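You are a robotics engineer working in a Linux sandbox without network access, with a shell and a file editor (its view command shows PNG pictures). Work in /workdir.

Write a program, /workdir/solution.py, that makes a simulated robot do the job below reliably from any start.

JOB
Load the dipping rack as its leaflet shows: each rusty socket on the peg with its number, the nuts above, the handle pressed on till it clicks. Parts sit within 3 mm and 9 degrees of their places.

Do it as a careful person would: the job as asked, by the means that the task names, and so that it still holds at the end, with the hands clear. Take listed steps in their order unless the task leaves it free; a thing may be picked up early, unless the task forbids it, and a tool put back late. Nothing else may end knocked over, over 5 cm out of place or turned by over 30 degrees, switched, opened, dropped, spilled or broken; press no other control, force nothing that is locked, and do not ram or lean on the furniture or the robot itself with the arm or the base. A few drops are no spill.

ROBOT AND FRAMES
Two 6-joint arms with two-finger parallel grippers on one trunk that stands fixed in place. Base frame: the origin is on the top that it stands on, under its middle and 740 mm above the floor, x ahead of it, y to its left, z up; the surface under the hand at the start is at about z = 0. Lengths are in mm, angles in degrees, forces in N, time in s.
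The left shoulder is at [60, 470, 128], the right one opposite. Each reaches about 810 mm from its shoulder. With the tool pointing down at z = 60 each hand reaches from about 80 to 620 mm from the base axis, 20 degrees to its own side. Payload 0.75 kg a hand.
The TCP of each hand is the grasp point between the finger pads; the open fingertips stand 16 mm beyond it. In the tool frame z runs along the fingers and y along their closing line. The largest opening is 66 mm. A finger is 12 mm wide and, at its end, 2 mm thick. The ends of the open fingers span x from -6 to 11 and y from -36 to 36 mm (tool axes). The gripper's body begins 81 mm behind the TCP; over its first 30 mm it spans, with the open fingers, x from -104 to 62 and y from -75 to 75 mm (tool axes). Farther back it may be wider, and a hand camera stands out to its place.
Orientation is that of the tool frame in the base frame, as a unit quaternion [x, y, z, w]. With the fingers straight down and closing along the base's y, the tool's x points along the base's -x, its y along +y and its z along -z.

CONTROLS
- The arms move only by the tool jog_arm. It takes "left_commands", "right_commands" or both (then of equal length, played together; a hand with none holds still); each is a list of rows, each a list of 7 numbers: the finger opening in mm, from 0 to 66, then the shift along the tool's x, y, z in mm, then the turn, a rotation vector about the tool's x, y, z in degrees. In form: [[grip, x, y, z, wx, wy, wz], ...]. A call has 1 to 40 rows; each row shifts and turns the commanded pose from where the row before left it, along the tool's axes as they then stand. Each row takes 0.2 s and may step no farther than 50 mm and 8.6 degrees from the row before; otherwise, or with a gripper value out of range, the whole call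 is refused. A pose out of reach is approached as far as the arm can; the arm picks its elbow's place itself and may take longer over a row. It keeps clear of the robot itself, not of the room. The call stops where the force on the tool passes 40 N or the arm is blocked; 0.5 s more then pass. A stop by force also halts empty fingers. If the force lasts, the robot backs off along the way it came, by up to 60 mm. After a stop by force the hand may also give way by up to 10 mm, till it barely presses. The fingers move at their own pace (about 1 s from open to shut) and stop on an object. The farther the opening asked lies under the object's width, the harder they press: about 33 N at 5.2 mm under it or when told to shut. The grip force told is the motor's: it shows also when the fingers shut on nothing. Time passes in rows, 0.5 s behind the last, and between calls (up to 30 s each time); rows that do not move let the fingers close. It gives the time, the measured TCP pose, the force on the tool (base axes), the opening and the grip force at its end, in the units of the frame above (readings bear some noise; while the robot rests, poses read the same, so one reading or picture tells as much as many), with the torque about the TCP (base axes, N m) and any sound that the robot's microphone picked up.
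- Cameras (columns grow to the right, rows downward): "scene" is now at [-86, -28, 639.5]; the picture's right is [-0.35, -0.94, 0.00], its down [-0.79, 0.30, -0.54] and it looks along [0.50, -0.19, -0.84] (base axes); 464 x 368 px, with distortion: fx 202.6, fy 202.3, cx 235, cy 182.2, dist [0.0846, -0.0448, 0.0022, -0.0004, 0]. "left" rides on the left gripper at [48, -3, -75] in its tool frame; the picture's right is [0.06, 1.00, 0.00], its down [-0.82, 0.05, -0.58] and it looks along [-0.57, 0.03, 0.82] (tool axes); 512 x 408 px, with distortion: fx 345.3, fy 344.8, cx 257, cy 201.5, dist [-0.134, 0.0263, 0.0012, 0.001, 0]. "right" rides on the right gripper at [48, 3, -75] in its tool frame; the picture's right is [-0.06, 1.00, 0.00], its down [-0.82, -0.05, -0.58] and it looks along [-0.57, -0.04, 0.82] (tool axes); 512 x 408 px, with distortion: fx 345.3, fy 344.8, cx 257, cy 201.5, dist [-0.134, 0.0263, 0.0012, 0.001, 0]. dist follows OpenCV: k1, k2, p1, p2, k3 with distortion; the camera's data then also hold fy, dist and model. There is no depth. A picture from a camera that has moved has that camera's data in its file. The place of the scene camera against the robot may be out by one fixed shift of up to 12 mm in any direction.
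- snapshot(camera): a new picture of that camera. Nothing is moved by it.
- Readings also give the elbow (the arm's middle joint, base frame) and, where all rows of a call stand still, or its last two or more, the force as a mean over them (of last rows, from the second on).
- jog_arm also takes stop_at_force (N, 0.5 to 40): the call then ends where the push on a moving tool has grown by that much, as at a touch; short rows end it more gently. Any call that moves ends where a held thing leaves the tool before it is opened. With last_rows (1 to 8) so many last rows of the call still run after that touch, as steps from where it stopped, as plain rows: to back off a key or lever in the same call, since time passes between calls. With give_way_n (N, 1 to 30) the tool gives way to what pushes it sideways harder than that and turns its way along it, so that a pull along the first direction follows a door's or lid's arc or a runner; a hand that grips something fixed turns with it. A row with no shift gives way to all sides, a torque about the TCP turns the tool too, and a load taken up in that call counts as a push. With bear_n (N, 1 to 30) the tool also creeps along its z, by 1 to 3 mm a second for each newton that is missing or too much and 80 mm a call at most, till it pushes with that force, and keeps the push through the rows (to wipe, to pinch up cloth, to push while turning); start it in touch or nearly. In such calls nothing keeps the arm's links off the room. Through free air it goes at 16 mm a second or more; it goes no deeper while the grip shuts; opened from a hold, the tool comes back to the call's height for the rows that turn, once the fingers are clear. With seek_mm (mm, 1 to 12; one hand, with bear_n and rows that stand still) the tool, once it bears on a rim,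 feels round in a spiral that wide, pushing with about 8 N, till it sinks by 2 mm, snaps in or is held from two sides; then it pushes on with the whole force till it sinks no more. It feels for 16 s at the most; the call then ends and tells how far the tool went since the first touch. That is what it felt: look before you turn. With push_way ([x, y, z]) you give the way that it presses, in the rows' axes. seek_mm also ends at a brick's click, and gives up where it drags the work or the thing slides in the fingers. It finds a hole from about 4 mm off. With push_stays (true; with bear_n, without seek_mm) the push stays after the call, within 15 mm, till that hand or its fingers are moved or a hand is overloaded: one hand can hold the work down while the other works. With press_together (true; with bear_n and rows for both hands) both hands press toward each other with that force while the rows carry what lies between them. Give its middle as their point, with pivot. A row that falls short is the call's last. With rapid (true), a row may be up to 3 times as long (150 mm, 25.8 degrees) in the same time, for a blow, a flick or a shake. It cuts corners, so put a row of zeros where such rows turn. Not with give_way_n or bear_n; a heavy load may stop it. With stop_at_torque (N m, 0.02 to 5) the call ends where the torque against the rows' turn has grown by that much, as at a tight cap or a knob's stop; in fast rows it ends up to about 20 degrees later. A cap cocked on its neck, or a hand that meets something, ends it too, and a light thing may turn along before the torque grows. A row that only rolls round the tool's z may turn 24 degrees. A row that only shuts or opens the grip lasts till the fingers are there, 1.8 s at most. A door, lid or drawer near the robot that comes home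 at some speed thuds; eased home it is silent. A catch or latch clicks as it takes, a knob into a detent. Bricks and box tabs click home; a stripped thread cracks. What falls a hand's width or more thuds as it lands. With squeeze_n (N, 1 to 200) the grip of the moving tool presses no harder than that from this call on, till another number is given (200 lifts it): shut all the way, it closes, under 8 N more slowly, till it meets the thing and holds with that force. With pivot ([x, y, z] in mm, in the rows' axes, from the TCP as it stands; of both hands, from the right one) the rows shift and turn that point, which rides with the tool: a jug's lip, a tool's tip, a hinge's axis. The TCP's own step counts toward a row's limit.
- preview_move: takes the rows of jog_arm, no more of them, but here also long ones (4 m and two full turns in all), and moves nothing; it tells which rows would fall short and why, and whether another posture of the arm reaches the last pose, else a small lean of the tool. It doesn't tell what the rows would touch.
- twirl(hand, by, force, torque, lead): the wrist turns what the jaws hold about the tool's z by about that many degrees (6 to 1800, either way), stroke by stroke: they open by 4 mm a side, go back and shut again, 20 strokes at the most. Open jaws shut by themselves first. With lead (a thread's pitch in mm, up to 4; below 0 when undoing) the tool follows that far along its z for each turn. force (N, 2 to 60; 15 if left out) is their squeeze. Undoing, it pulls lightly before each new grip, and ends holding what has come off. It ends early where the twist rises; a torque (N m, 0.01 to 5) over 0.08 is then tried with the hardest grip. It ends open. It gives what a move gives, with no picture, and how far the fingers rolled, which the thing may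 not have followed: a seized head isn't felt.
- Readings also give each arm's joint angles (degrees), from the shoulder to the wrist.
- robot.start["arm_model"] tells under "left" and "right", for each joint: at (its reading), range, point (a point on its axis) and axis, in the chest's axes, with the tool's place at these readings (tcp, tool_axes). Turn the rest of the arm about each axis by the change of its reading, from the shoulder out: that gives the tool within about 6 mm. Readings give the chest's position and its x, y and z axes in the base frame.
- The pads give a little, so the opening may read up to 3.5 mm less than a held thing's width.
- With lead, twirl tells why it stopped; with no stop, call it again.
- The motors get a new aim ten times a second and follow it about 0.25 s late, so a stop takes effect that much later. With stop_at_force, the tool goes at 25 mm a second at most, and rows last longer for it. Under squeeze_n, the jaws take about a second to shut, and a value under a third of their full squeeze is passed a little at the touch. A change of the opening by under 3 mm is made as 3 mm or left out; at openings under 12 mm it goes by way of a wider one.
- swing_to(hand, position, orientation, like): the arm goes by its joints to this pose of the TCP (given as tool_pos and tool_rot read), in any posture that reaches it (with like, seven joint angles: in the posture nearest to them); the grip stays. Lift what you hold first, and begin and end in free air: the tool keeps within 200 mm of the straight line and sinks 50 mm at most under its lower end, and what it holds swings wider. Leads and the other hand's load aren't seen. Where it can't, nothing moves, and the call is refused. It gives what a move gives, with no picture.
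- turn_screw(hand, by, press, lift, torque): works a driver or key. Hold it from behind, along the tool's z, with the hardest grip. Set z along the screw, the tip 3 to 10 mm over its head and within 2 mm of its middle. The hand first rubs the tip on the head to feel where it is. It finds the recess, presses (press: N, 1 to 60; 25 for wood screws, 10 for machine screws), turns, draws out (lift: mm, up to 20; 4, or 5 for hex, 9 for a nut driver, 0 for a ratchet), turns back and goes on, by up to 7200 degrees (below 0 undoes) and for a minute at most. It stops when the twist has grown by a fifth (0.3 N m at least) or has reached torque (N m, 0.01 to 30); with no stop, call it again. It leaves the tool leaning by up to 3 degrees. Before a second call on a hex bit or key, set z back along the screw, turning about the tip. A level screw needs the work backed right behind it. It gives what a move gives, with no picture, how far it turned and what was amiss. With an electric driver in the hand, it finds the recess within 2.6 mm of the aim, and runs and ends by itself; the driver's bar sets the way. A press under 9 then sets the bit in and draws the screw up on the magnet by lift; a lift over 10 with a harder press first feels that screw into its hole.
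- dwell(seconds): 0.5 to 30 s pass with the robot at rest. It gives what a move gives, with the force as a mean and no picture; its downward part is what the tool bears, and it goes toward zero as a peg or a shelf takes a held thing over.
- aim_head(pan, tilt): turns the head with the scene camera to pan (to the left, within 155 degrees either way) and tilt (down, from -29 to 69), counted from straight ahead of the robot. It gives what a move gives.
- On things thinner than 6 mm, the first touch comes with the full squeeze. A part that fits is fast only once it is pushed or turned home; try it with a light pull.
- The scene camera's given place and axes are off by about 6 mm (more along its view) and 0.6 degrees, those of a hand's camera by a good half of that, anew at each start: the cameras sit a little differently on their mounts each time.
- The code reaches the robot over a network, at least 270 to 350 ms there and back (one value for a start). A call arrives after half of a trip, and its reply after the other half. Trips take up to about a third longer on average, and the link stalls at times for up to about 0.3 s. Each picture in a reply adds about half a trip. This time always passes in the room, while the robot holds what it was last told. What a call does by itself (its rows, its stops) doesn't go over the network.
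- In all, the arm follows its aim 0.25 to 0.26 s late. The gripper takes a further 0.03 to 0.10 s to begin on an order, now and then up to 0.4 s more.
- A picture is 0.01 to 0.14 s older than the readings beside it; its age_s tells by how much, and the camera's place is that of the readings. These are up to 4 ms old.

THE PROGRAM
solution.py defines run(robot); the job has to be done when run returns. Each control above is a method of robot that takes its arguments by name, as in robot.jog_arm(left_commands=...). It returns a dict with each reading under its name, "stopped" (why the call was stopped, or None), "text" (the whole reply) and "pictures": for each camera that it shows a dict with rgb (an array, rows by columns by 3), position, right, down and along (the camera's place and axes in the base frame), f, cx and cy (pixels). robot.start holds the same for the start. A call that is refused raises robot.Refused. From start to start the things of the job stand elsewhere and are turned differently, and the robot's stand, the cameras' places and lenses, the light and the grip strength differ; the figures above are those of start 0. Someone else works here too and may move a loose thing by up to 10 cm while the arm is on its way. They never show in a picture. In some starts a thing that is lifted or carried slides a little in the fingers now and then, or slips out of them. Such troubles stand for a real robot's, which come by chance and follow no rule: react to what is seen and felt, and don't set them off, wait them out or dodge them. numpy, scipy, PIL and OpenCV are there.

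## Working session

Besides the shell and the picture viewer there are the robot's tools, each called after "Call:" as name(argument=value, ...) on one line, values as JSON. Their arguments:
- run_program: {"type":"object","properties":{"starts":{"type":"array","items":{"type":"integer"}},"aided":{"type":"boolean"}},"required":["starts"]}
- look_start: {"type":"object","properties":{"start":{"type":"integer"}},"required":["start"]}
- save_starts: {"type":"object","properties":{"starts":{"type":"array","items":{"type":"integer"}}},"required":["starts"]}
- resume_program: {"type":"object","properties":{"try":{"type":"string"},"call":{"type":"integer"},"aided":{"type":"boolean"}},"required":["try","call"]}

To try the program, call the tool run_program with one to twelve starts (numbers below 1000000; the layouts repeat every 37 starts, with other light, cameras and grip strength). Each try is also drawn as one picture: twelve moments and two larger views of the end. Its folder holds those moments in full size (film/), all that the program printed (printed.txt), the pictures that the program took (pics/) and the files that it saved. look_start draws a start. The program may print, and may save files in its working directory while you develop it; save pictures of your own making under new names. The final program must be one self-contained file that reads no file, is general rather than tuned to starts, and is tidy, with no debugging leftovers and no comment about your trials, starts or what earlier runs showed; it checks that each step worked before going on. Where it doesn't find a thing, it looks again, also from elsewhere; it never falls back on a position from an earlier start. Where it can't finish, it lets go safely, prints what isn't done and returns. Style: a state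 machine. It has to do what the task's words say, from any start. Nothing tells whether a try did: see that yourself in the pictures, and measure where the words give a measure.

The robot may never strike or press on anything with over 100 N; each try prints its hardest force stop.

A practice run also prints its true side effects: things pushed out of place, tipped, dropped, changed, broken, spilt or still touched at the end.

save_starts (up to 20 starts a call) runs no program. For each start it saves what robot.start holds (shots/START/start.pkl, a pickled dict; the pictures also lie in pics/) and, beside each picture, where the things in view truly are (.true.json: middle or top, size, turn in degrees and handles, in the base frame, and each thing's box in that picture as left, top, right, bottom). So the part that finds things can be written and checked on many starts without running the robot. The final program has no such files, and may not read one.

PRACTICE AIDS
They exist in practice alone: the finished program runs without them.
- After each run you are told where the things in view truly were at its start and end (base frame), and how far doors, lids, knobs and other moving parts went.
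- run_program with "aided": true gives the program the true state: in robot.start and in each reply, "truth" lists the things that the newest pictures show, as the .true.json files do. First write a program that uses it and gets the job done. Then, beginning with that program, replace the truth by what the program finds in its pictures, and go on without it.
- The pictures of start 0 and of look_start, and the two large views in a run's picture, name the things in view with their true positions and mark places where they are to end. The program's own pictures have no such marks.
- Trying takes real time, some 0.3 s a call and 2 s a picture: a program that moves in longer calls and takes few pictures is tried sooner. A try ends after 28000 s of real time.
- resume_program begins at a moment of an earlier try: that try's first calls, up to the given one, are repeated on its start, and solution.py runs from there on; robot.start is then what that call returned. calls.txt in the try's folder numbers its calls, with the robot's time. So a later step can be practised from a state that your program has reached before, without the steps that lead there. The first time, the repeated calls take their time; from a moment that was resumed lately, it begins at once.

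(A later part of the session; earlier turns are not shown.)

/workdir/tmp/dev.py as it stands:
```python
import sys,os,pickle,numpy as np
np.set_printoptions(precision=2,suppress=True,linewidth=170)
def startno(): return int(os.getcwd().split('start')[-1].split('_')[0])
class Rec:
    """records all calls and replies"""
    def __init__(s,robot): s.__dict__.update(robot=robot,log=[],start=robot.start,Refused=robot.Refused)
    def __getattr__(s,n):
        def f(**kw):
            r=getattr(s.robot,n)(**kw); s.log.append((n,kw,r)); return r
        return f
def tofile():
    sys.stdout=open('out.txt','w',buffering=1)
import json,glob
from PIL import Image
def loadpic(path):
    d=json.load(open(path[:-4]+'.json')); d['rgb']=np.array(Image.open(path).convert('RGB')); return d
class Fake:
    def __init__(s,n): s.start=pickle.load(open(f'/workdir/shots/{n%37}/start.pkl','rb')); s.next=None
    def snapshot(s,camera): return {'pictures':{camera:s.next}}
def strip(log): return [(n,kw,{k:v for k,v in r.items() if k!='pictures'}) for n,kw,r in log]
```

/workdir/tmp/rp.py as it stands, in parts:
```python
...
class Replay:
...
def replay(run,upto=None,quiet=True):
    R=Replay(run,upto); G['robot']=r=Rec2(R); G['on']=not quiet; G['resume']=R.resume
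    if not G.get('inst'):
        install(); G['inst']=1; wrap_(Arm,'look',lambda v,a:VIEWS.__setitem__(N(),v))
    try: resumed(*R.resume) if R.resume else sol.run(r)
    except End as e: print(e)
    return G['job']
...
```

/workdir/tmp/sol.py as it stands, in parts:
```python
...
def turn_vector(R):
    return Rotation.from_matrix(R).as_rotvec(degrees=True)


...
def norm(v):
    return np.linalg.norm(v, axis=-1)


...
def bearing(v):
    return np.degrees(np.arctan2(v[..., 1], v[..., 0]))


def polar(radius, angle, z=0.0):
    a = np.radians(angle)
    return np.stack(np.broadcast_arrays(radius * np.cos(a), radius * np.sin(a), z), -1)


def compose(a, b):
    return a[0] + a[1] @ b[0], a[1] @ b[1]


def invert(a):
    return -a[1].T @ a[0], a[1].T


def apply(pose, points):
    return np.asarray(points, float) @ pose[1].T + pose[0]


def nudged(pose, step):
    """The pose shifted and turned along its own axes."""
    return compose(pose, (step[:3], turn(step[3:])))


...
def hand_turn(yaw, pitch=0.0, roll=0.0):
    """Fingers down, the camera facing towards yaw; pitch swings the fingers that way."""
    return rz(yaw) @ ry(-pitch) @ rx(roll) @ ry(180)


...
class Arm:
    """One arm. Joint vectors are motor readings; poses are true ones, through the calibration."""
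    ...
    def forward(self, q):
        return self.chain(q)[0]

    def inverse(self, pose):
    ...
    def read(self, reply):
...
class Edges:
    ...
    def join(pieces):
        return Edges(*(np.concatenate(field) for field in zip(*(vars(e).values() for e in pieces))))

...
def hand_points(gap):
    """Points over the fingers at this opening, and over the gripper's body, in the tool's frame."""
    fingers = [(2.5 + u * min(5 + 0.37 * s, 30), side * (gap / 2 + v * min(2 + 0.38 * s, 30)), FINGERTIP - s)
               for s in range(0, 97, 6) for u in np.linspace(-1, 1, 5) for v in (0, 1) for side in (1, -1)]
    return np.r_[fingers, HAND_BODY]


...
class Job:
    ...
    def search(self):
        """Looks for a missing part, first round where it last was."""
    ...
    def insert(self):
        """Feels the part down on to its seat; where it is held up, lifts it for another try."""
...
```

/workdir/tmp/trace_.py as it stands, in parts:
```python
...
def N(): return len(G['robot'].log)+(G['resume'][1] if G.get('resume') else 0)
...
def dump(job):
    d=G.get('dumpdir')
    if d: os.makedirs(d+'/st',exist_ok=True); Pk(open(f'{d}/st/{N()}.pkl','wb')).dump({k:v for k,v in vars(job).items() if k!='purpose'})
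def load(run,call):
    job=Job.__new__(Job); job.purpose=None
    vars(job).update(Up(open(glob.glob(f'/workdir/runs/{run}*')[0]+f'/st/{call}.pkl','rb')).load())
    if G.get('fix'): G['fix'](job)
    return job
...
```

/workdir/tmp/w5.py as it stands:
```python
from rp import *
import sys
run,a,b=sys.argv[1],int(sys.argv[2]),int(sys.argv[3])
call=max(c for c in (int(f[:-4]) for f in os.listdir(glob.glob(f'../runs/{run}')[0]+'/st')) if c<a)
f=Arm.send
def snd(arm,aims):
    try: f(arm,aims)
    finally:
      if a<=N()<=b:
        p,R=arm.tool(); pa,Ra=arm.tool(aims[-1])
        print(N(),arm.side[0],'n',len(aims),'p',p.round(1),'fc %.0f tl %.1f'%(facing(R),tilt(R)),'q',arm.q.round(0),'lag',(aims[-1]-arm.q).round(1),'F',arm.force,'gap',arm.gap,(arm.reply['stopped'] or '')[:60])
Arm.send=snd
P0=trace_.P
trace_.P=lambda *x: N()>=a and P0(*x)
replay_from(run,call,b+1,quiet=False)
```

```bash
cd /workdir/tmp; python w5.py 018_start15 172 183 | cut -c1-170; python - <<'E'
import sys; sys.path.insert(0,'/workdir/tmp')
from rp import *
for run in sorted(glob.glob('/workdir/runs/018*')):
    R=Replay(run.split('/')[-1]+''); 
    st,rec=pickle.load(open(run+'/log.pkl','rb'))
    g=[r['right_grip_force'] for n,k,r in rec if isinstance(r,dict) and n=='jog_arm' and k.get('right_commands',[[1]])[0][0]==0 and r['right_finger_gap']>10]
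    l=[r['left_grip_force'] for n,k,r in rec if isinstance(r,dict) and n=='jog_arm' and k.get('left_commands',[[1]])[0][0]==0 and r['left_finger_gap']>10]
    print(run[-8:],np.percentile(g,[0,50,100]),np.median(l) if l else '')
E
python rp.py 018_start2 "254,259,261,263,265,267" 3 .9
```

```text
172 r n 2 p [160.7 -58.7  33.9] fc 89 tl 12.3 q [ 74.  15. 110.   5.  46. -17.] lag [-0.  -0.   0.8  0.4 -0.5 -0.3] F [-0.2  1.1  3.5] gap 45.6 
173 r n 1 p [160.6 -59.8  29.6] fc 89 tl 11.9 q [ 74.  16. 110.   5.  46. -17.] lag [ 0.  -0.1  0.6  0.3 -0.3  0.2] F [-1.8 -1.8  1.1] gap 45.6 
174 r n 1 p [161.  -59.   27.8] fc 89 tl 12.1 q [ 74.  16. 110.   5.  45. -17.] lag [-0.  -0.1  0.6  0.5 -0.5 -0.4] F [ 0.4 -1.1  2. ] gap 45.6 
[174]   centre miss [ 0.2 -0.3 -0.   0.1 -0.  -0.4]
175 r n 2 p [161.5 -57.6  27.9] fc 89 tl 12.5 q [ 74.  16. 110.   5.  45. -17.] lag [ 0.  -0.1  0.6  0.4 -0.1 -0.4] F [-0.2  0.2  5.3] gap 29.2 
[175]   gap 29.2
176 r n 8 p [159.9 -64.2  67.6] fc 89 tl 10.7 q [ 74.  12. 107.   5.  54. -16.] lag [ 0.  -1.4 -0.2  0.2  0.1  0.1] F [-0.5  0.3 -4.6] gap 29.2 
[177]   held m 0.85 d [-0.7 -0.1  0.4] turn [ 0.1 -0.4 -0.3]
[177] == carry socket 22 t 292.5 cpu 6
178 r n 17 p [ 371.6 -121.4   76.5] fc -241 tl 12.4 q [ 43.  24.  87.  14.  70. -81.] lag [ 0.  -0.2  1.1  0.3 -0.5 -0.4] F [0.9 0.1 1. ] gap 27.5 
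179 r n 4 p [ 368.9 -121.5   61.7] fc -240 tl 12.5 q [ 43.  24.  89.  14.  67. -82.] lag [ 0.2 -0.2  0.8 -0.  -0.2 -0.2] F [-1.  -0.9  0. ] gap 27.5 
[180]   held m 0.80 d [-0.5 -0.   1.8] turn [ 0.9 -0.8  8.3]
[180]   rack m 0.77 s 0.40 d [ 0.2  0.6 -0. ] 0.0
[180] == insert socket 22 t 299.4 cpu 6
181 r n 2 p [ 370.7 -120.1   59.9] fc -232 tl 11.9 q [ 43.  26.  87.  14.  69. -89.] lag [ 0.2 -0.2  0.2 -0.4 -0.2 -0.2] F [-5.  -4.3 -1.3] gap 27.5 
182 r n 2 p [ 370.7 -122.2   56.9] fc -232 tl 11.3 q [ 43.  26.  88.  13.  69. -90.] lag [ 0.2 -0.1  1.1 -0.2 -0.8  0.1] F [1.1 1.5 1. ] gap 27.5 
183 r n 1 p [ 371.  -122.2   54.3] fc -232 tl 11.2 q [ 43.  26.  88.  13.  68. -90.] lag [ 0.2  0.1  0.9 -0.1 -0.5  0. ] F [0.8 0.4 1. ] gap 27.5 
[183]   centre miss [ 0.3 -0.1  0.2 -0.1 -0.1  0.2]
end at 184 jog_arm
8_start0 [31.8 33.  33.7] 32.9
8_start1 [25.3 26.  26.9] 26.0
_start10 [32.1 33.  33.9] 33.05
_start11 [32.1 33.  33.8] 32.9
_start12 [26.  27.  27.7] 27.0
_start13 [32.3 33.  33.8] 33.1
_start14 [32.1 33.  33.8] 33.0
_start15 [25.2 26.  26.7] 26.0
8_start2 [32.  33.  33.8] 33.1
8_start3 [32.  33.  33.7] 33.0
8_start7 [28.4  29.05 29.7 ] 29.0
8_start9 [32.2 33.  33.9] 33.0
```

View /workdir/tmp/m.png

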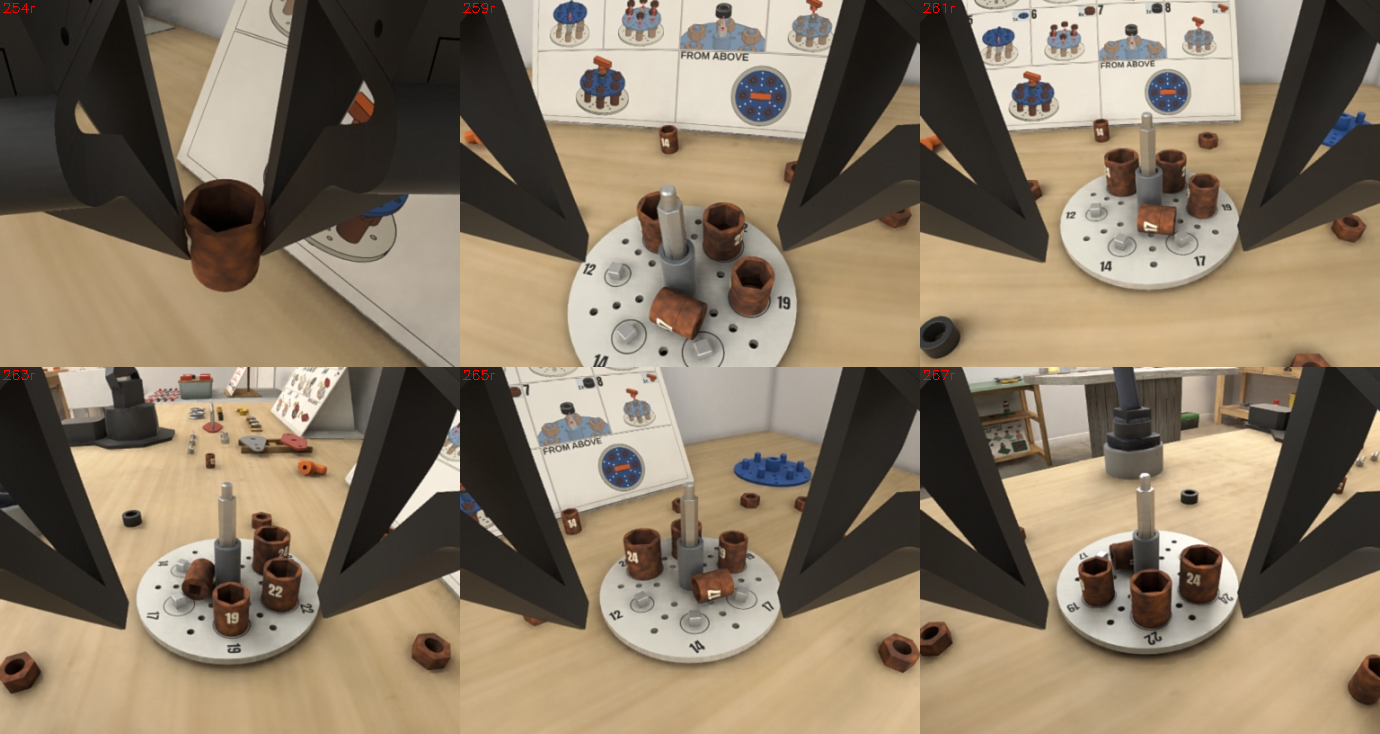

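```bash
cd /workdir/tmp
cat > w8.py <<'E'
from rp import *
rows=[]
def snd(arm,aims):
    q0,a0=arm.q.copy(),arm.aim.copy()
    try: f(arm,aims)
    finally: rows.append((run,N(),arm.side,len(aims),q0,a0,np.array(aims),arm.q.copy(),sys._getframe(2).f_code.co_name,arm.grip,arm.gap,arm.force))
f=Arm.send; Arm.send=snd
for d in sorted(glob.glob('/workdir/runs/018*')):
    run=d.split('/')[-1]; st,rec=pickle.load(open(d+'/log.pkl','rb'))
    class Rb: start=st
    arms={s:Arm(Rb,s) for s in('left','right')}
    for i,(n,kw,r) in enumerate(rec):
        if n!='jog_arm' or isinstance(r,str): continue
        s=list(kw)[0].split('_')[0]; arm=arms[s]; q0,a0=arm.q.copy(),arm.aim.copy(); pose=arm.forward(a0); aims=[]
        for row in kw[s+'_commands']:
            pose=nudged(pose,np.array(row[1:])); aims.append(arm.inverse(pose))
        arm.read(r); arm.aim=aims[-1]; bad=bool(r['stopped']) or abs(arm.aim-arm.q).max()>7
        if bad: arm.aim=arm.q.copy()
        rows.append(dict(run=run,call=i+1,side=s,q0=q0,a0=a0,aims=np.array(aims),q=arm.q.copy(),bad=bad,gap=arm.gap,grip=row[0],F=arm.force))
pickle.dump(rows,open('sends018.pkl','wb'))
for run,a,b in (('018_start3',177,185),('018_start9',244,252),('018_start10',373,380)):
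    for r in rows:
        if r['run']==run and a<=r['call']<=b:
            print(r['call'],len(r['aims']),' | '.join('da %5.2f dq %5.2f lag %5.2f'%(r['aims'][-1,j]-r['a0'][j],r['q'][j]-r['q0'][j],r['aims'][-1,j]-r['q'][j]) for j in (1,2,4)))
E
python w8.py
```

```text
177 15 da 70.11 dq 68.79 lag  0.66 | da -70.90 dq -69.12 lag -1.50 | da -10.49 dq -10.13 lag  0.45
179 2 da -0.00 dq  0.18 lag  0.49 | da  0.00 dq -0.38 lag -1.12 | da  0.00 dq -0.20 lag  0.65
180 5 da  2.20 dq  2.94 lag -0.25 | da  1.83 dq -0.11 lag  0.82 | da -1.72 dq -0.50 lag -0.58
181 2 da -0.86 dq  0.24 lag -1.34 | da  2.66 dq  2.33 lag  1.14 | da -4.12 dq -3.88 lag -0.82
182 2 da  1.59 dq  0.44 lag -0.19 | da -3.02 dq -1.81 lag -0.07 | da -0.25 dq -0.71 lag -0.37
183 5 da  0.00 dq  0.30 lag -0.50 | da  2.76 dq  1.53 lag  1.16 | da  1.52 dq  1.24 lag -0.09
184 2 da  0.59 dq  0.98 lag -0.88 | da  0.00 dq -0.35 lag  1.51 | da -1.66 dq -0.98 lag -0.76
185 2 da -1.09 dq -0.10 lag -1.88 | da  0.18 dq  0.21 lag  1.47 | da -0.64 dq -0.37 lag -1.03
244 2 da  0.00 dq  0.14 lag -0.74 | da -0.00 dq -0.34 lag  1.28 | da  0.00 dq -0.13 lag -0.88
245 5 da  0.25 dq  0.09 lag -0.58 | da  2.67 dq  2.77 lag  1.17 | da -3.81 dq -4.04 lag -0.65
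246 2 da  0.27 dq  0.49 lag -0.80 | da  1.10 dq  0.26 lag  2.02 | da -0.43 dq  0.08 lag -1.16
247 2 da  0.35 dq  0.07 lag -0.52 | da  1.25 dq  1.89 lag  1.38 | da -1.47 dq -1.95 lag -0.68
248 2 da  1.07 dq  0.97 lag -0.42 | da -0.68 dq -0.05 lag  0.76 | da -0.71 dq -0.28 lag -1.11
249 1 da  0.31 dq  0.18 lag -0.30 | da  0.00 dq -0.09 lag  0.84 | da -0.86 dq -1.22 lag -0.74
250 2 da  0.46 dq  0.73 lag -0.57 | da  0.00 dq -0.15 lag  0.99 | da  1.16 dq  1.29 lag -0.88
251 1 da -0.39 dq  0.06 lag -1.02 | da  1.05 dq  0.71 lag  1.33 | da -1.52 dq -1.25 lag -1.14
252 1 da -0.46 dq -0.21 lag -1.28 | da -0.00 dq  0.85 lag  0.48 | da -0.44 dq -1.30 lag -0.29
373 7 da 19.54 dq 19.77 lag -0.10 | da -32.41 dq -31.83 lag  0.09 | da 12.11 dq 11.90 lag -0.01
375 2 da -0.00 dq  0.29 lag -0.39 | da  0.00 dq -0.75 lag  0.84 | da -0.00 dq  0.47 lag -0.48
376 6 da -0.53 dq  0.51 lag -1.42 | da  5.33 dq  4.82 lag  1.35 | da -4.74 dq -4.41 lag -0.81
377 2 da -0.48 dq -0.06 lag -1.84 | da  2.74 dq  3.00 lag  1.09 | da -3.03 dq -3.25 lag -0.59
378 1 da -0.00 dq  0.05 lag -1.89 | da  0.79 dq  0.93 lag  0.95 | da -1.18 dq -1.34 lag -0.43
379 4 da  1.90 dq  0.60 lag -0.58 | da  0.70 dq  0.48 lag  1.17 | da -0.93 dq -0.56 lag -0.79
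380 3 da -1.67 dq -0.65 lag -1.61 | da  0.37 dq  1.37 lag  0.17 | da -0.58 dq -1.40 lag  0.03
```

```bash
cd /workdir/tmp; cat > w9.py <<'E'
from rp import *
rows=pickle.load(open('sends018.pkl','rb'))
for run,a,b in (('018_start3',177,185),('018_start10',373,380)):
    st,rec=pickle.load(open(f'/workdir/runs/{run}/log.pkl','rb'))
    for r in rows:
        if r['run']==run and a<=r['call']<=b:
            rep=rec[r['call']-1][2]; j=np.array(rep['right_joint angles'])[[0,1,3,4,5,6]]
            print(r['call'],j,(r['q']-j).round(2),(r['aims'][-1]-j).round(2),rep['right_tool_pos'],rep['right_wrist_force'],rep['clock'])
E
python w9.py
```

```text
177 [ 61.5  48.5  43.    3.3  74.9 -23.6] [ 0.01 -0.14  0.2   0.05 -0.12  0.01] [-0.03  0.53 -1.3   0.79  0.33 -0.28] [341.7, 72.6, 80.6] [-5.4, -10.4, -1.9] 308.4
179 [ 61.5  48.8  42.4   3.4  74.8 -23.7] [-0.02 -0.26  0.41  0.08 -0.22 -0.02] [-0.03  0.23 -0.7   0.69  0.43 -0.18] [342.5, 74.3, 81.2] [1.6, 2.8, 1.4] 310.9
180 [ 61.3  51.7  42.4   3.8  74.2 -23.4] [ 0.03 -0.22  0.31 -0.   -0.11 -0.06] [ 0.12 -0.47  1.12  0.5  -0.69  0.4 ] [342.5, 73.1, 50.9] [-1.1, -0.7, 1.1] 312.7
181 [ 61.3  51.9  44.7   3.7  70.3 -23.2] [ 0.04 -0.18  0.34  0.03 -0.1  -0.04] [ 0.12 -1.53  1.48  0.6  -0.92  0.2 ] [344.7, 76.2, 37.3] [4.3, 8.0, 0.9] 314.0
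182 [ 61.3  52.4  42.8   3.7  69.7 -23.9] [ 0.   -0.24  0.43  0.14 -0.2  -0.02] [ 0.12 -0.43  0.36  0.6  -0.57 -0.17] [349.0, 83.9, 44.1] [-3.4, -6.3, 0.2] 315.3
183 [ 61.3  52.7  44.4   3.8  71.  -24.1] [ 0.01 -0.24  0.36 -0.01 -0.26  0.08] [ 0.12 -0.73  1.52  0.5  -0.35  0.03] [343.8, 74.5, 30.6] [-1.9, -2.5, 0.3] 317.2
184 [ 61.2  53.5  44.4   3.8  69.7 -24.2] [ 0.05 -0.06  0.01  0.02  0.06  0.07] [ 0.1  -0.94  1.52  0.5  -0.71  0.13] [345.8, 76.9, 22.9] [3.1, 4.2, 1.7] 318.5
185 [ 61.2  53.5  44.4   3.8  69.5 -24.2] [ 0.02 -0.16  0.22  0.06 -0.11  0.09] [ 0.19 -2.03  1.69  0.5  -1.14  0.13] [346.3, 77.3, 23.0] [2.5, 4.6, -0.1] 319.9
373 [58.4 50.6 37.9  0.5 88.8 -6.8] [ 0.04 -0.23  0.27  0.05 -0.16 -0.01] [-0.08 -0.33  0.36  0.44 -0.17 -0.1 ] [361.5, 24.4, 81.4] [-4.8, -8.1, -1.8] 617.2
375 [58.3 50.9 37.   0.8 89.3 -6.9] [ 0.05 -0.24  0.42  0.01 -0.19  0.  ] [ 0.02 -0.63  1.26  0.14 -0.67 -0.  ] [361.9, 24.9, 82.5] [-5.0, -9.1, -2.2] 619.8
376 [58.3 51.2 42.2  0.5 84.6 -6.3] [ 0.06 -0.04  0.04 -0.02  0.1   0.04] [ 0.03 -1.46  1.39 -0.01 -0.7   0.24] [361.6, 22.4, 52.1] [4.5, 7.5, 0.4] 622.0
377 [58.3 51.3 45.   0.5 81.7 -6.2] [ 0.01 -0.2   0.24  0.09 -0.24  0.01] [ 0.03 -2.04  1.33 -0.01 -0.83  0.14] [361.5, 22.0, 37.1] [6.5, 9.0, -0.6] 623.2
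378 [58.3 51.3 46.   0.3 80.3 -6.2] [ 0.01 -0.15  0.18 -0.02 -0.19  0.04] [ 0.03 -2.04  1.12  0.19 -0.61  0.14] [362.8, 22.1, 31.8] [5.8, 9.8, 0.1] 624.3
379 [58.3 51.8 46.5  0.3 79.6 -6.3] [ 0.03 -0.05  0.16 -0.02 -0.05  0.07] [ 0.03 -0.64  1.33  0.19 -0.84  0.24] [362.0, 21.3, 23.3] [-4.2, -7.8, -1.0] 626.0
380 [58.3 51.4 47.6  0.3 78.4 -6.3] [ 0.03 -0.3   0.43  0.04 -0.25  0.08] [ 0.03 -1.9   0.6   0.19 -0.22  0.24] [362.0, 21.5, 22.7] [5.9, 10.9, -1.3] 627.5
```

```bash
cd /workdir; cp solution.py tmp/wrapper.py; cat > solution.py <<'E'
import sys; sys.path.insert(0,'/workdir/tmp')
from dev import *
from sol import *
def run(robot):
    tofile()
    arm=Arm(robot,'right'); print(robot.start['arm_model']['right']['range'])
    def rows(poses):
        poses=[arm.forward(arm.aim),*poses]
        return [[66.,*map(float,p),*map(float,turn_vector(R))] for p,R in (compose(invert(a),b) for a,b in zip(poses,poses[1:]))]
    for az,fc,z in ((20,0,50),(20,90,60),(20,180,30)):
        R=hand_turn(az+fc*.94)
        P=[(np.array([330,-330,200.]),hand_turn(20))]+[(arm.shoulder*[1,1,0]+polar(r,az,z),R) for r in np.arange(260,70,-5)]
        r=robot.preview_move(right_commands=rows(P)); print({k:v for k,v in r.items() if k!='text'}); print(r['text'])
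E
```

```text
(no output)
```

Call:
run_program(starts=[12])

```text
start 12: the program ran to its end; ended at 1 s after 3 calls; force stops 0; side effects: none; picture: runs/019_start12/film.png
truly, at the start (base frame, mm): rusty size twelve socket middle [360.0, 172.0, 13.0], turned -50.0 degrees; rusty size fourteen socket middle [136.0, -210.0, 14.0], turned 142.0 degrees; rusty size seventeen socket middle [379.0, 90.0, 15.0], turned 70.0 degrees; rusty size nineteen socket middle [297.0, 150.0, 16.0], turned -174.0 degrees; rusty size twenty-two socket middle [179.0, -7.0, 17.0], turned -118.0 degrees; rusty size twenty-four socket middle [490.0, 180.0, 18.0], turned -81.0 degrees; long grey tube middle [153.0, -65.0, 22.0], turned -54.0 degrees; blue peg deck middle [360.0, -304.0, 13.0], turned -93.0 degrees; big rusty nut middle [187.0, -155.0, 7.0], turned 110.0 degrees; big rusty nut middle [502.0, -430.0, 7.0], turned 70.0 degrees; big rusty nut middle [189.0, -418.0, 7.0], turned 81.0 degrees; big rusty nut middle [434.0, -129.0, 7.0], turned 165.0 degrees; big rusty nut middle [223.0, -246.0, 7.0], turned 62.0 degrees; big rusty nut middle [471.0, -194.0, 7.0], turned -50.0 degrees; short black collar middle [323.0, 225.0, 7.0], turned 19.0 degrees; orange lifting handle middle [476.0, -1.0, 12.0], turned -28.0 degrees
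truly, at the end (base frame, mm): rusty size twelve socket middle [360.0, 172.0, 13.0], turned -50.0 degrees; rusty size fourteen socket middle [136.0, -210.0, 14.0], turned 142.0 degrees; rusty size seventeen socket middle [379.0, 90.0, 15.0], turned 70.0 degrees; rusty size nineteen socket middle [297.0, 150.0, 16.0], turned -174.0 degrees; rusty size twenty-two socket middle [179.0, -7.0, 17.0], turned -118.0 degrees; rusty size twenty-four socket middle [490.0, 180.0, 18.0], turned -81.0 degrees; long grey tube middle [153.0, -65.0, 22.0], turned -54.0 degrees; blue peg deck middle [360.0, -304.0, 13.0], turned -93.0 degrees; big rusty nut middle [187.0, -155.0, 7.0], turned 110.0 degrees; big rusty nut middle [502.0, -430.0, 7.0], turned 70.0 degrees; big rusty nut middle [189.0, -418.0, 7.0], turned 81.0 degrees; big rusty nut middle [434.0, -129.0, 7.0], turned 165.0 degrees; big rusty nut middle [223.0, -246.0, 7.0], turned 62.0 degrees; big rusty nut middle [471.0, -194.0, 7.0], turned -50.0 degrees; short black collar middle [323.0, 225.0, 7.0], turned 19.0 degrees; orange lifting handle middle [476.0, -1.0, 12.0], turned -28.0 degrees
```

```bash
cd /workdir; cut -c1-1200 runs/019*/out.txt
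```

```text
[[-175.0, 175.0], [-104.0, 70.0], [0.0, 0.0], [2.0, 178.0], [-175.0, 175.0], [-105.0, 126.0], [-175.0, 175.0]]
{'stopped': None, 'right hand would fall short': "row 30, 31, 32, 33, 34, 35, 36, 37, 38, 39 (row 30: the arm would meet the robot's body; short by 6.0 mm and 0.0 degrees; no clear posture reaches the last pose from here)", 'pictures': {}}
right hand would fall short: row 30, 31, 32, 33, 34, 35, 36, 37, 38, 39 (row 30: the arm would meet the robot's body; short by 6.0 mm and 0.0 degrees; no clear posture reaches the last pose from here)
{'stopped': None, 'right hand would fall short': "row 22, 23, 24, 25, 26, 27, 28, 29, 30, 31, 32, 33, 34, 35, 36, 37, 38, 39 (row 22: the arm would meet the robot's body; short by 4.0 mm and 0.0 degrees; no clear posture reaches the last pose from here)", 'pictures': {}}
right hand would fall short: row 22, 23, 24, 25, 26, 27, 28, 29, 30, 31, 32, 33, 34, 35, 36, 37, 38, 39 (row 22: the arm would meet the robot's body; short by 4.0 mm and 0.0 degrees; no clear posture reaches the last pose from here)
{'stopped': None, 'right hand would fall short': "row 28, 29, 30, 31, 32, 33, 34, 35, 36, 37, 38, 39 (row 28: the arm would meet the robot's body; short by 6.0 mm and 0.0 degrees; no clear posture reaches the last pose from here)", 'pictures': {}}
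right hand would fall short: row 28, 29, 30, 31, 32, 33, 34, 35, 36, 37, 38, 39 (row 28: the arm would meet the robot's body; short by 6.0 mm and 0.0 degrees; no clear posture reaches the last pose from here)
```

```bash
cd /workdir; cat > solution.py <<'E'
import sys,re; sys.path.insert(0,'/workdir/tmp')
from dev import *
from sol import *
def run(robot):
    tofile()
    arm=Arm(robot,'right'); out=[]; rng=np.random.default_rng(startno())
    def rows(poses):
        poses=[arm.forward(arm.aim),*poses]
        return [[66.,*map(float,p),*map(float,turn_vector(R))] for p,R in (compose(invert(a),b) for a,b in zip(poses,poses[1:]))]
    for n in range(260):
        pole=n%4==0
        az=rng.uniform(-80,20) if pole else rng.uniform(-40,100); fc=rng.uniform(-165,165); z=rng.choice([25,25,50,75,100,140,200]); pitch=rng.choice([0,0,0,12,-12,-28,36,-36,20])
        c=np.zeros(3) if pole else arm.shoulder*[1,1,0]
        out_=bearing(polar(120,az)-arm.shoulder) if pole else az
        R=hand_turn(out_+fc,pitch)
        P=[(np.array([330,-330,200.]),hand_turn(20)),(np.array([330,-330,200.]),hand_turn(out_+fc/2))]+[(c+polar(r,az,z),R) for r in np.linspace(270,85,38)-(60 if pole else 0)]
        try: r=robot.preview_move(right_commands=rows(P))
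        except robot.Refused as e: print(e); continue
        t=r['text']; m=re.search(r'\(row (\d+): ([^;]*)',t)
        out.append((pole,az,fc,z,pitch,P,int(m[1]) if m else None,m[2] if m else '',t))
    pickle.dump(out,open('prev.pkl','wb'))
E
```

```text
(no output)
```

Call:
run_program(starts=[12,15])

```text
start 12: the program ran to its end; ended at 95 s after 260 calls; force stops 0; side effects: none; picture: runs/020_start12/film.png
truly, at the start (base frame, mm): rusty size twelve socket middle [360.0, 172.0, 13.0], turned -50.0 degrees; rusty size fourteen socket middle [136.0, -210.0, 14.0], turned 142.0 degrees; rusty size seventeen socket middle [379.0, 90.0, 15.0], turned 70.0 degrees; rusty size nineteen socket middle [297.0, 150.0, 16.0], turned -174.0 degrees; rusty size twenty-two socket middle [179.0, -7.0, 17.0], turned -118.0 degrees; rusty size twenty-four socket middle [490.0, 180.0, 18.0], turned -81.0 degrees; long grey tube middle [153.0, -65.0, 22.0], turned -54.0 degrees; blue peg deck middle [360.0, -304.0, 13.0], turned -93.0 degrees; big rusty nut middle [187.0, -155.0, 7.0], turned 110.0 degrees; big rusty nut middle [502.0, -430.0, 7.0], turned 70.0 degrees; big rusty nut middle [189.0, -418.0, 7.0], turned 81.0 degrees; big rusty nut middle [434.0, -129.0, 7.0], turned 165.0 degrees; big rusty nut middle [223.0, -246.0, 7.0], turned 62.0 degrees; big rusty nut middle [471.0, -194.0, 7.0], turned -50.0 degrees; short black collar middle [323.0, 225.0, 7.0], turned 19.0 degrees; orange lifting handle middle [476.0, -1.0, 12.0], turned -28.0 degrees
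truly, at the end (base frame, mm): rusty size twelve socket middle [360.0, 172.0, 13.0], turned -50.0 degrees; rusty size fourteen socket middle [136.0, -210.0, 14.0], turned 142.0 degrees; rusty size seventeen socket middle [379.0, 90.0, 15.0], turned 70.0 degrees; rusty size nineteen socket middle [297.0, 150.0, 16.0], turned -174.0 degrees; rusty size twenty-two socket middle [179.0, -7.0, 17.0], turned -118.0 degrees; rusty size twenty-four socket middle [490.0, 180.0, 18.0], turned -81.0 degrees; long grey tube middle [153.0, -65.0, 22.0], turned -54.0 degrees; blue peg deck middle [360.0, -304.0, 13.0], turned -93.0 degrees; big rusty nut middle [187.0, -155.0, 7.0], turned 110.0 degrees; big rusty nut middle [502.0, -430.0, 7.0], turned 70.0 degrees; big rusty nut middle [189.0, -418.0, 7.0], turned 81.0 degrees; big rusty nut middle [434.0, -129.0, 7.0], turned 165.0 degrees; big rusty nut middle [223.0, -246.0, 7.0], turned 62.0 degrees; big rusty nut middle [471.0, -194.0, 7.0], turned -50.0 degrees; short black collar middle [323.0, 225.0, 7.0], turned 19.0 degrees; orange lifting handle middle [476.0, -1.0, 12.0], turned -28.0 degrees

start 15: the program ran to its end; ended at 96 s after 260 calls; force stops 0; side effects: none; picture: runs/020_start15/film.png
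truly, at the start (base frame, mm): rusty size twelve socket middle [438.0, 151.0, 13.0], turned -104.0 degrees; rusty size fourteen socket middle [498.0, 59.0, 14.0], turned -89.0 degrees; rusty size seventeen socket middle [429.0, 69.0, 15.0], turned 134.0 degrees; rusty size nineteen socket middle [114.0, 154.0, 16.0], turned 60.0 degrees; rusty size twenty-two socket middle [477.0, 204.0, 17.0], turned -10.0 degrees; rusty size twenty-four socket middle [133.0, -59.0, 18.0], turned 157.0 degrees; long grey tube middle [492.0, -105.0, 22.0], turned -23.0 degrees; blue peg deck middle [410.0, -306.0, 13.0], turned -93.0 degrees; big rusty nut middle [134.0, -247.0, 7.0], turned -157.0 degrees; big rusty nut middle [293.0, -292.0, 7.0], turned -137.0 degrees; big rusty nut middle [304.0, -363.0, 7.0], turned -122.0 degrees; big rusty nut middle [137.0, 47.0, 7.0], turned 54.0 degrees; big rusty nut middle [454.0, -425.0, 7.0], turned 77.0 degrees; big rusty nut middle [179.0, -465.0, 7.0], turned 5.0 degrees; short black collar middle [293.0, 227.0, 7.0], turned 39.0 degrees; orange lifting handle middle [288.0, 102.0, 12.0], turned -154.0 degrees
truly, at the end (base frame, mm): rusty size twelve socket middle [438.0, 151.0, 13.0], turned -104.0 degrees; rusty size fourteen socket middle [498.0, 59.0, 14.0], turned -89.0 degrees; rusty size seventeen socket middle [429.0, 69.0, 15.0], turned 134.0 degrees; rusty size nineteen socket middle [114.0, 154.0, 16.0], turned 60.0 degrees; rusty size twenty-two socket middle [477.0, 204.0, 17.0], turned -10.0 degrees; rusty size twenty-four socket middle [133.0, -59.0, 18.0], turned 157.0 degrees; long grey tube middle [492.0, -105.0, 22.0], turned -23.0 degrees; blue peg deck middle [410.0, -306.0, 13.0], turned -93.0 degrees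; big rusty nut middle [134.0, -247.0, 7.0], turned -157.0 degrees; big rusty nut middle [293.0, -292.0, 7.0], turned -137.0 degrees; big rusty nut middle [304.0, -363.0, 7.0], turned -122.0 degrees; big rusty nut middle [137.0, 47.0, 7.0], turned 54.0 degrees; big rusty nut middle [454.0, -425.0, 7.0], turned 77.0 degrees; big rusty nut middle [179.0, -465.0, 7.0], turned 5.0 degrees; short black collar middle [293.0, 227.0, 7.0], turned 39.0 degrees; orange lifting handle middle [288.0, 102.0, 12.0], turned -154.0 degrees
```

```bash
cd /workdir/tmp; cat > x1.py <<'E'
from dev import *
from sol import *
import collections
D=[o for f in sorted(glob.glob('../runs/020*/prev.pkl')) for o in pickle.load(open(f,'rb'))]
print(len(D),collections.Counter((o[0],o[7]) for o in D))
arm=Arm(Fake(12),'right')
for pole in (0,1):
  for o in sorted((o for o in D if o[0]==pole and o[4]==0 and o[6] and o[6]>3 and 'body' in o[7] and o[3]<=75),key=lambda o:abs(o[2]))[::2]:
    p=o[5][o[6]-1][0]; c=0 if pole else arm.shoulder
    print(int(pole),'az %4.0f fc %4.0f z %3.0f r %3.0f'%(o[1],o[2],o[3],norm((p-c)[:2])),end=' | ')
  print()
E
python x1.py
```

```text
520 Counter({(False, "the arm would meet the robot's body"): 297, (True, "the arm would meet the robot's body"): 116, (False, ''): 90, (True, 'the arm would meet the other arm'): 7, (True, ''): 5, (False, "the arm can't take that pose from this posture"): 2, (True, 'joint 5 at its end (1 is at the shoulder)'): 2, (False, 'joint 1 at its end (1 is at the shoulder)'): 1})
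0 az   -1 fc    0 z  25 r 130 | 0 az   92 fc   -5 z  25 r 125 | 0 az   62 fc  -11 z  50 r 130 | 0 az   44 fc  -27 z  25 r 155 | 0 az  -29 fc   32 z  75 r 140 | 0 az  -40 fc   34 z  50 r 150 | 0 az  -14 fc   36 z  25 r 150 | 0 az  -32 fc   42 z  25 r 165 | 0 az  -35 fc  -49 z  75 r 150 | 0 az   73 fc   58 z  25 r 160 | 0 az   86 fc   61 z  50 r 165 | 0 az  -30 fc   64 z  25 r 180 | 0 az   -9 fc  -67 z  25 r 170 | 0 az   75 fc  -71 z  50 r 150 | 0 az  -25 fc  -78 z  50 r 170 | 0 az  -33 fc  -81 z  25 r 175 | 0 az   43 fc  -83 z  50 r 165 | 0 az  -14 fc   88 z  75 r 155 | 0 az    6 fc   97 z  25 r 165 | 0 az  -11 fc -103 z  25 r 170 | 0 az  -28 fc  108 z  75 r 160 | 0 az   33 fc -110 z  25 r 175 | 0 az   11 fc  117 z  75 r 145 | 0 az   52 fc  119 z  25 r 175 | 0 az  -39 fc  121 z  50 r 170 | 0 az   94 fc  127 z  50 r 155 | 0 az   50 fc -128 z  25 r 165 | 0 az  -33 fc -131 z  50 r 165 | 0 az   64 fc  133 z  25 r 165 | 0 az   56 fc  134 z  75 r 145 | 0 az   28 fc  141 z  75 r 140 | 0 az  -26 fc  141 z  50 r 160 | 0 az   52 fc  151 z  50 r 145 | 0 az   17 fc  158 z  50 r 135 | 0 az    5 fc  162 z  75 r 125 | 
1 az  -75 fc  -16 z  50 r  65 | 1 az    7 fc   21 z  50 r  85 | 1 az   11 fc  -24 z  25 r  85 | 1 az  -10 fc   32 z  75 r  70 | 1 az  -50 fc  -36 z  50 r  85 | 1 az  -39 fc  -93 z  50 r  65 | 1 az   16 fc -111 z  25 r  85 | 1 az   13 fc -118 z  25 r  90 | 1 az   -5 fc  133 z  25 r  80 | 1 az   -9 fc -139 z  50 r  80 | 1 az  -78 fc  147 z  75 r  65 | 1 az    4 fc  149 z  75 r  60 | 1 az  -24 fc -151 z  25 r  85 | 1 az  -68 fc  154 z  50 r  80 | 
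```

```bash
cd /workdir/tmp; cat > x2.py <<'E'
from dev import *
from sol import *
from scipy.optimize import least_squares
D=[o for f in sorted(glob.glob('../runs/020*/prev.pkl')) for o in pickle.load(open(f,'rb'))]
arm=Arm(Fake(12),'right')
B=[];free=[]
for o in D:
    c=np.zeros(3) if o[0] else arm.shoulder*[1,1,0]
    if o[6] and o[6]>3 and 'body' in o[7]: B.append((int(o[0]),o[5][o[6]-1][0]-c,o[5][o[6]-1][1],o))
    elif not o[6]: free.append((int(o[0]),o[5][-1][0]-c,o[5][-1][1],o))
def pts(x):
    # rail corners, camera, box, fingertip
    return np.array([[x[0],x[1],x[2]],[x[0],-x[1],x[2]],[-x[3],x[1],x[2]],[-x[3],-x[1],x[2]],[x[4],0,x[5]],[-x[6],0,x[7]],[0,40,10],[0,-40,10]])
def dist(x,b):
    P=apply((b[1],b[2]),pts(x)); r=norm(P[:,:2])
    if b[0]: return min(np.maximum(r-x[12],P[:,2]-x[13]).min(),(r-x[14]).min())
    return min(np.maximum(r-x[8],P[:,2]-x[9]).min(),np.maximum(r-x[10],P[:,2]-x[11]).min())
x0=np.array([20,75,-90,20,62,-80,104,-100,100,100,70,200,50,60,20.])
f=lambda x:np.r_[[dist(x,b) for b in B],[min(dist(x,b),0) for b in free],(x-x0)*.1]
r=least_squares(f,x0,loss='soft_l1',f_scale=4); print(r.x); d=np.array([dist(r.x,b) for b in B]); k=np.array([b[0] for b in B])
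for p in (0,1): print(np.percentile(d[k==p],[0,5,25,50,75,95,100]))
for i in np.argsort(-d)[:14]: o=B[i][3]; print(int(o[0]),'az %4.0f fc %4.0f z %3.0f pitch %d r %3.0f'%(o[1],o[2],o[3],o[4],norm(B[i][1][:2])),round(d[i]))
for z in (25,50,75,100,140,200):
    print(z,[(int(max([norm(b[1][:2]) for b in B if b[0]==p and b[3][3]==z and b[3][4]==0] or [0]))) for p in (0,1)])
E
python x2.py
```

```text
[  23.8    55.85  -65.73   35.61   55.79  -63.4   103.86 -136.23  119.58   90.63   46.4   180.36   57.47   65.63   23.61]
[-24.2  -13.39  -2.34   0.1    2.8   12.96  18.79]
[-18.87 -12.89  -5.22   0.17   4.29  15.12  19.49]
1 az  -11 fc  111 z  50 pitch 0 r  90 19
0 az  -26 fc  141 z  50 pitch 0 r 160 19
1 az  -56 fc   65 z 200 pitch -36 r 125 18
0 az  -39 fc  121 z  50 pitch 0 r 170 18
0 az  -33 fc -131 z  50 pitch 0 r 165 18
0 az   48 fc -154 z  75 pitch -36 r 180 17
1 az  -73 fc  -95 z 140 pitch 36 r  95 16
1 az  -21 fc  -79 z 200 pitch 20 r  40 16
1 az  -77 fc   42 z 140 pitch 12 r  70 16
0 az   -5 fc  143 z  25 pitch -28 r 220 15
1 az  -41 fc   77 z 200 pitch 0 r  65 15
1 az  -76 fc  -46 z  50 pitch -36 r 115 15
0 az  -29 fc -134 z  50 pitch 0 r 160 14
1 az  -43 fc   77 z  25 pitch 12 r  85 14
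25 [180, 100]
50 [170, 90]
75 [160, 75]
100 [145, 75]
140 [0, 65]
200 [0, 65]
```

```bash
cd /workdir/tmp; cat >> x2.py <<'E'
print()
H=hand_points(66)
for p in (0,1):
    P=[apply((b[1],b[2]),H) for b in B if b[0]==p]; res=[]
    for T1 in ((70,80,90,100,110,120,130,140,160) if p==0 else (40,60,80,100)):
      for R2 in ((40,60,70,80,90,100) if p==0 else (25,30,35,40,45)):
        for T2 in ((160,200,300) if p==0 else (700,)):
            need=[]
            for X in P:
                r=norm(X[:,:2]); 
                if np.maximum(r-R2,X[:,2]-T2).min()<=0: continue
                need.append(r[X[:,2]<T1].min(initial=999))
            R1=np.percentile(need,98)
            depth=[max(R1-norm(X[:,:2])[X[:,2]<T1].min(initial=999),R2-norm(X[:,:2])[X[:,2]<T2].min(initial=999)) for X in P]
            res.append((np.mean(depth),np.std(depth),T1,R1,R2,T2,max(need)))
    for r in sorted(res)[:6]: print(p,np.round(r,0))
E
python x2.py | tail -13
```

```text
0 [ 13.  10.  90. 113.  40. 200. 129.]
0 [ 13.  10.  90. 113.  60. 160. 116.]
0 [ 14.  10.  90. 114.  40. 300. 129.]
0 [ 15.  11. 100. 111.  40. 200. 114.]
0 [ 15.  12.  90. 113.  70. 160. 116.]
0 [ 15.  11. 100. 111.  60. 160. 114.]
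1 [ 18.   6.  80.  52.  25. 700.  53.]
1 [ 18.   9.  40.  52.  30. 700.  53.]
1 [ 19.   8.  60.  52.  30. 700.  53.]
1 [ 21.   7.  80.  52.  30. 700.  53.]
1 [ 21.   7. 100.  52.  25. 700.  53.]
1 [ 23.  10.  40.  53.  35. 700.  53.]
```

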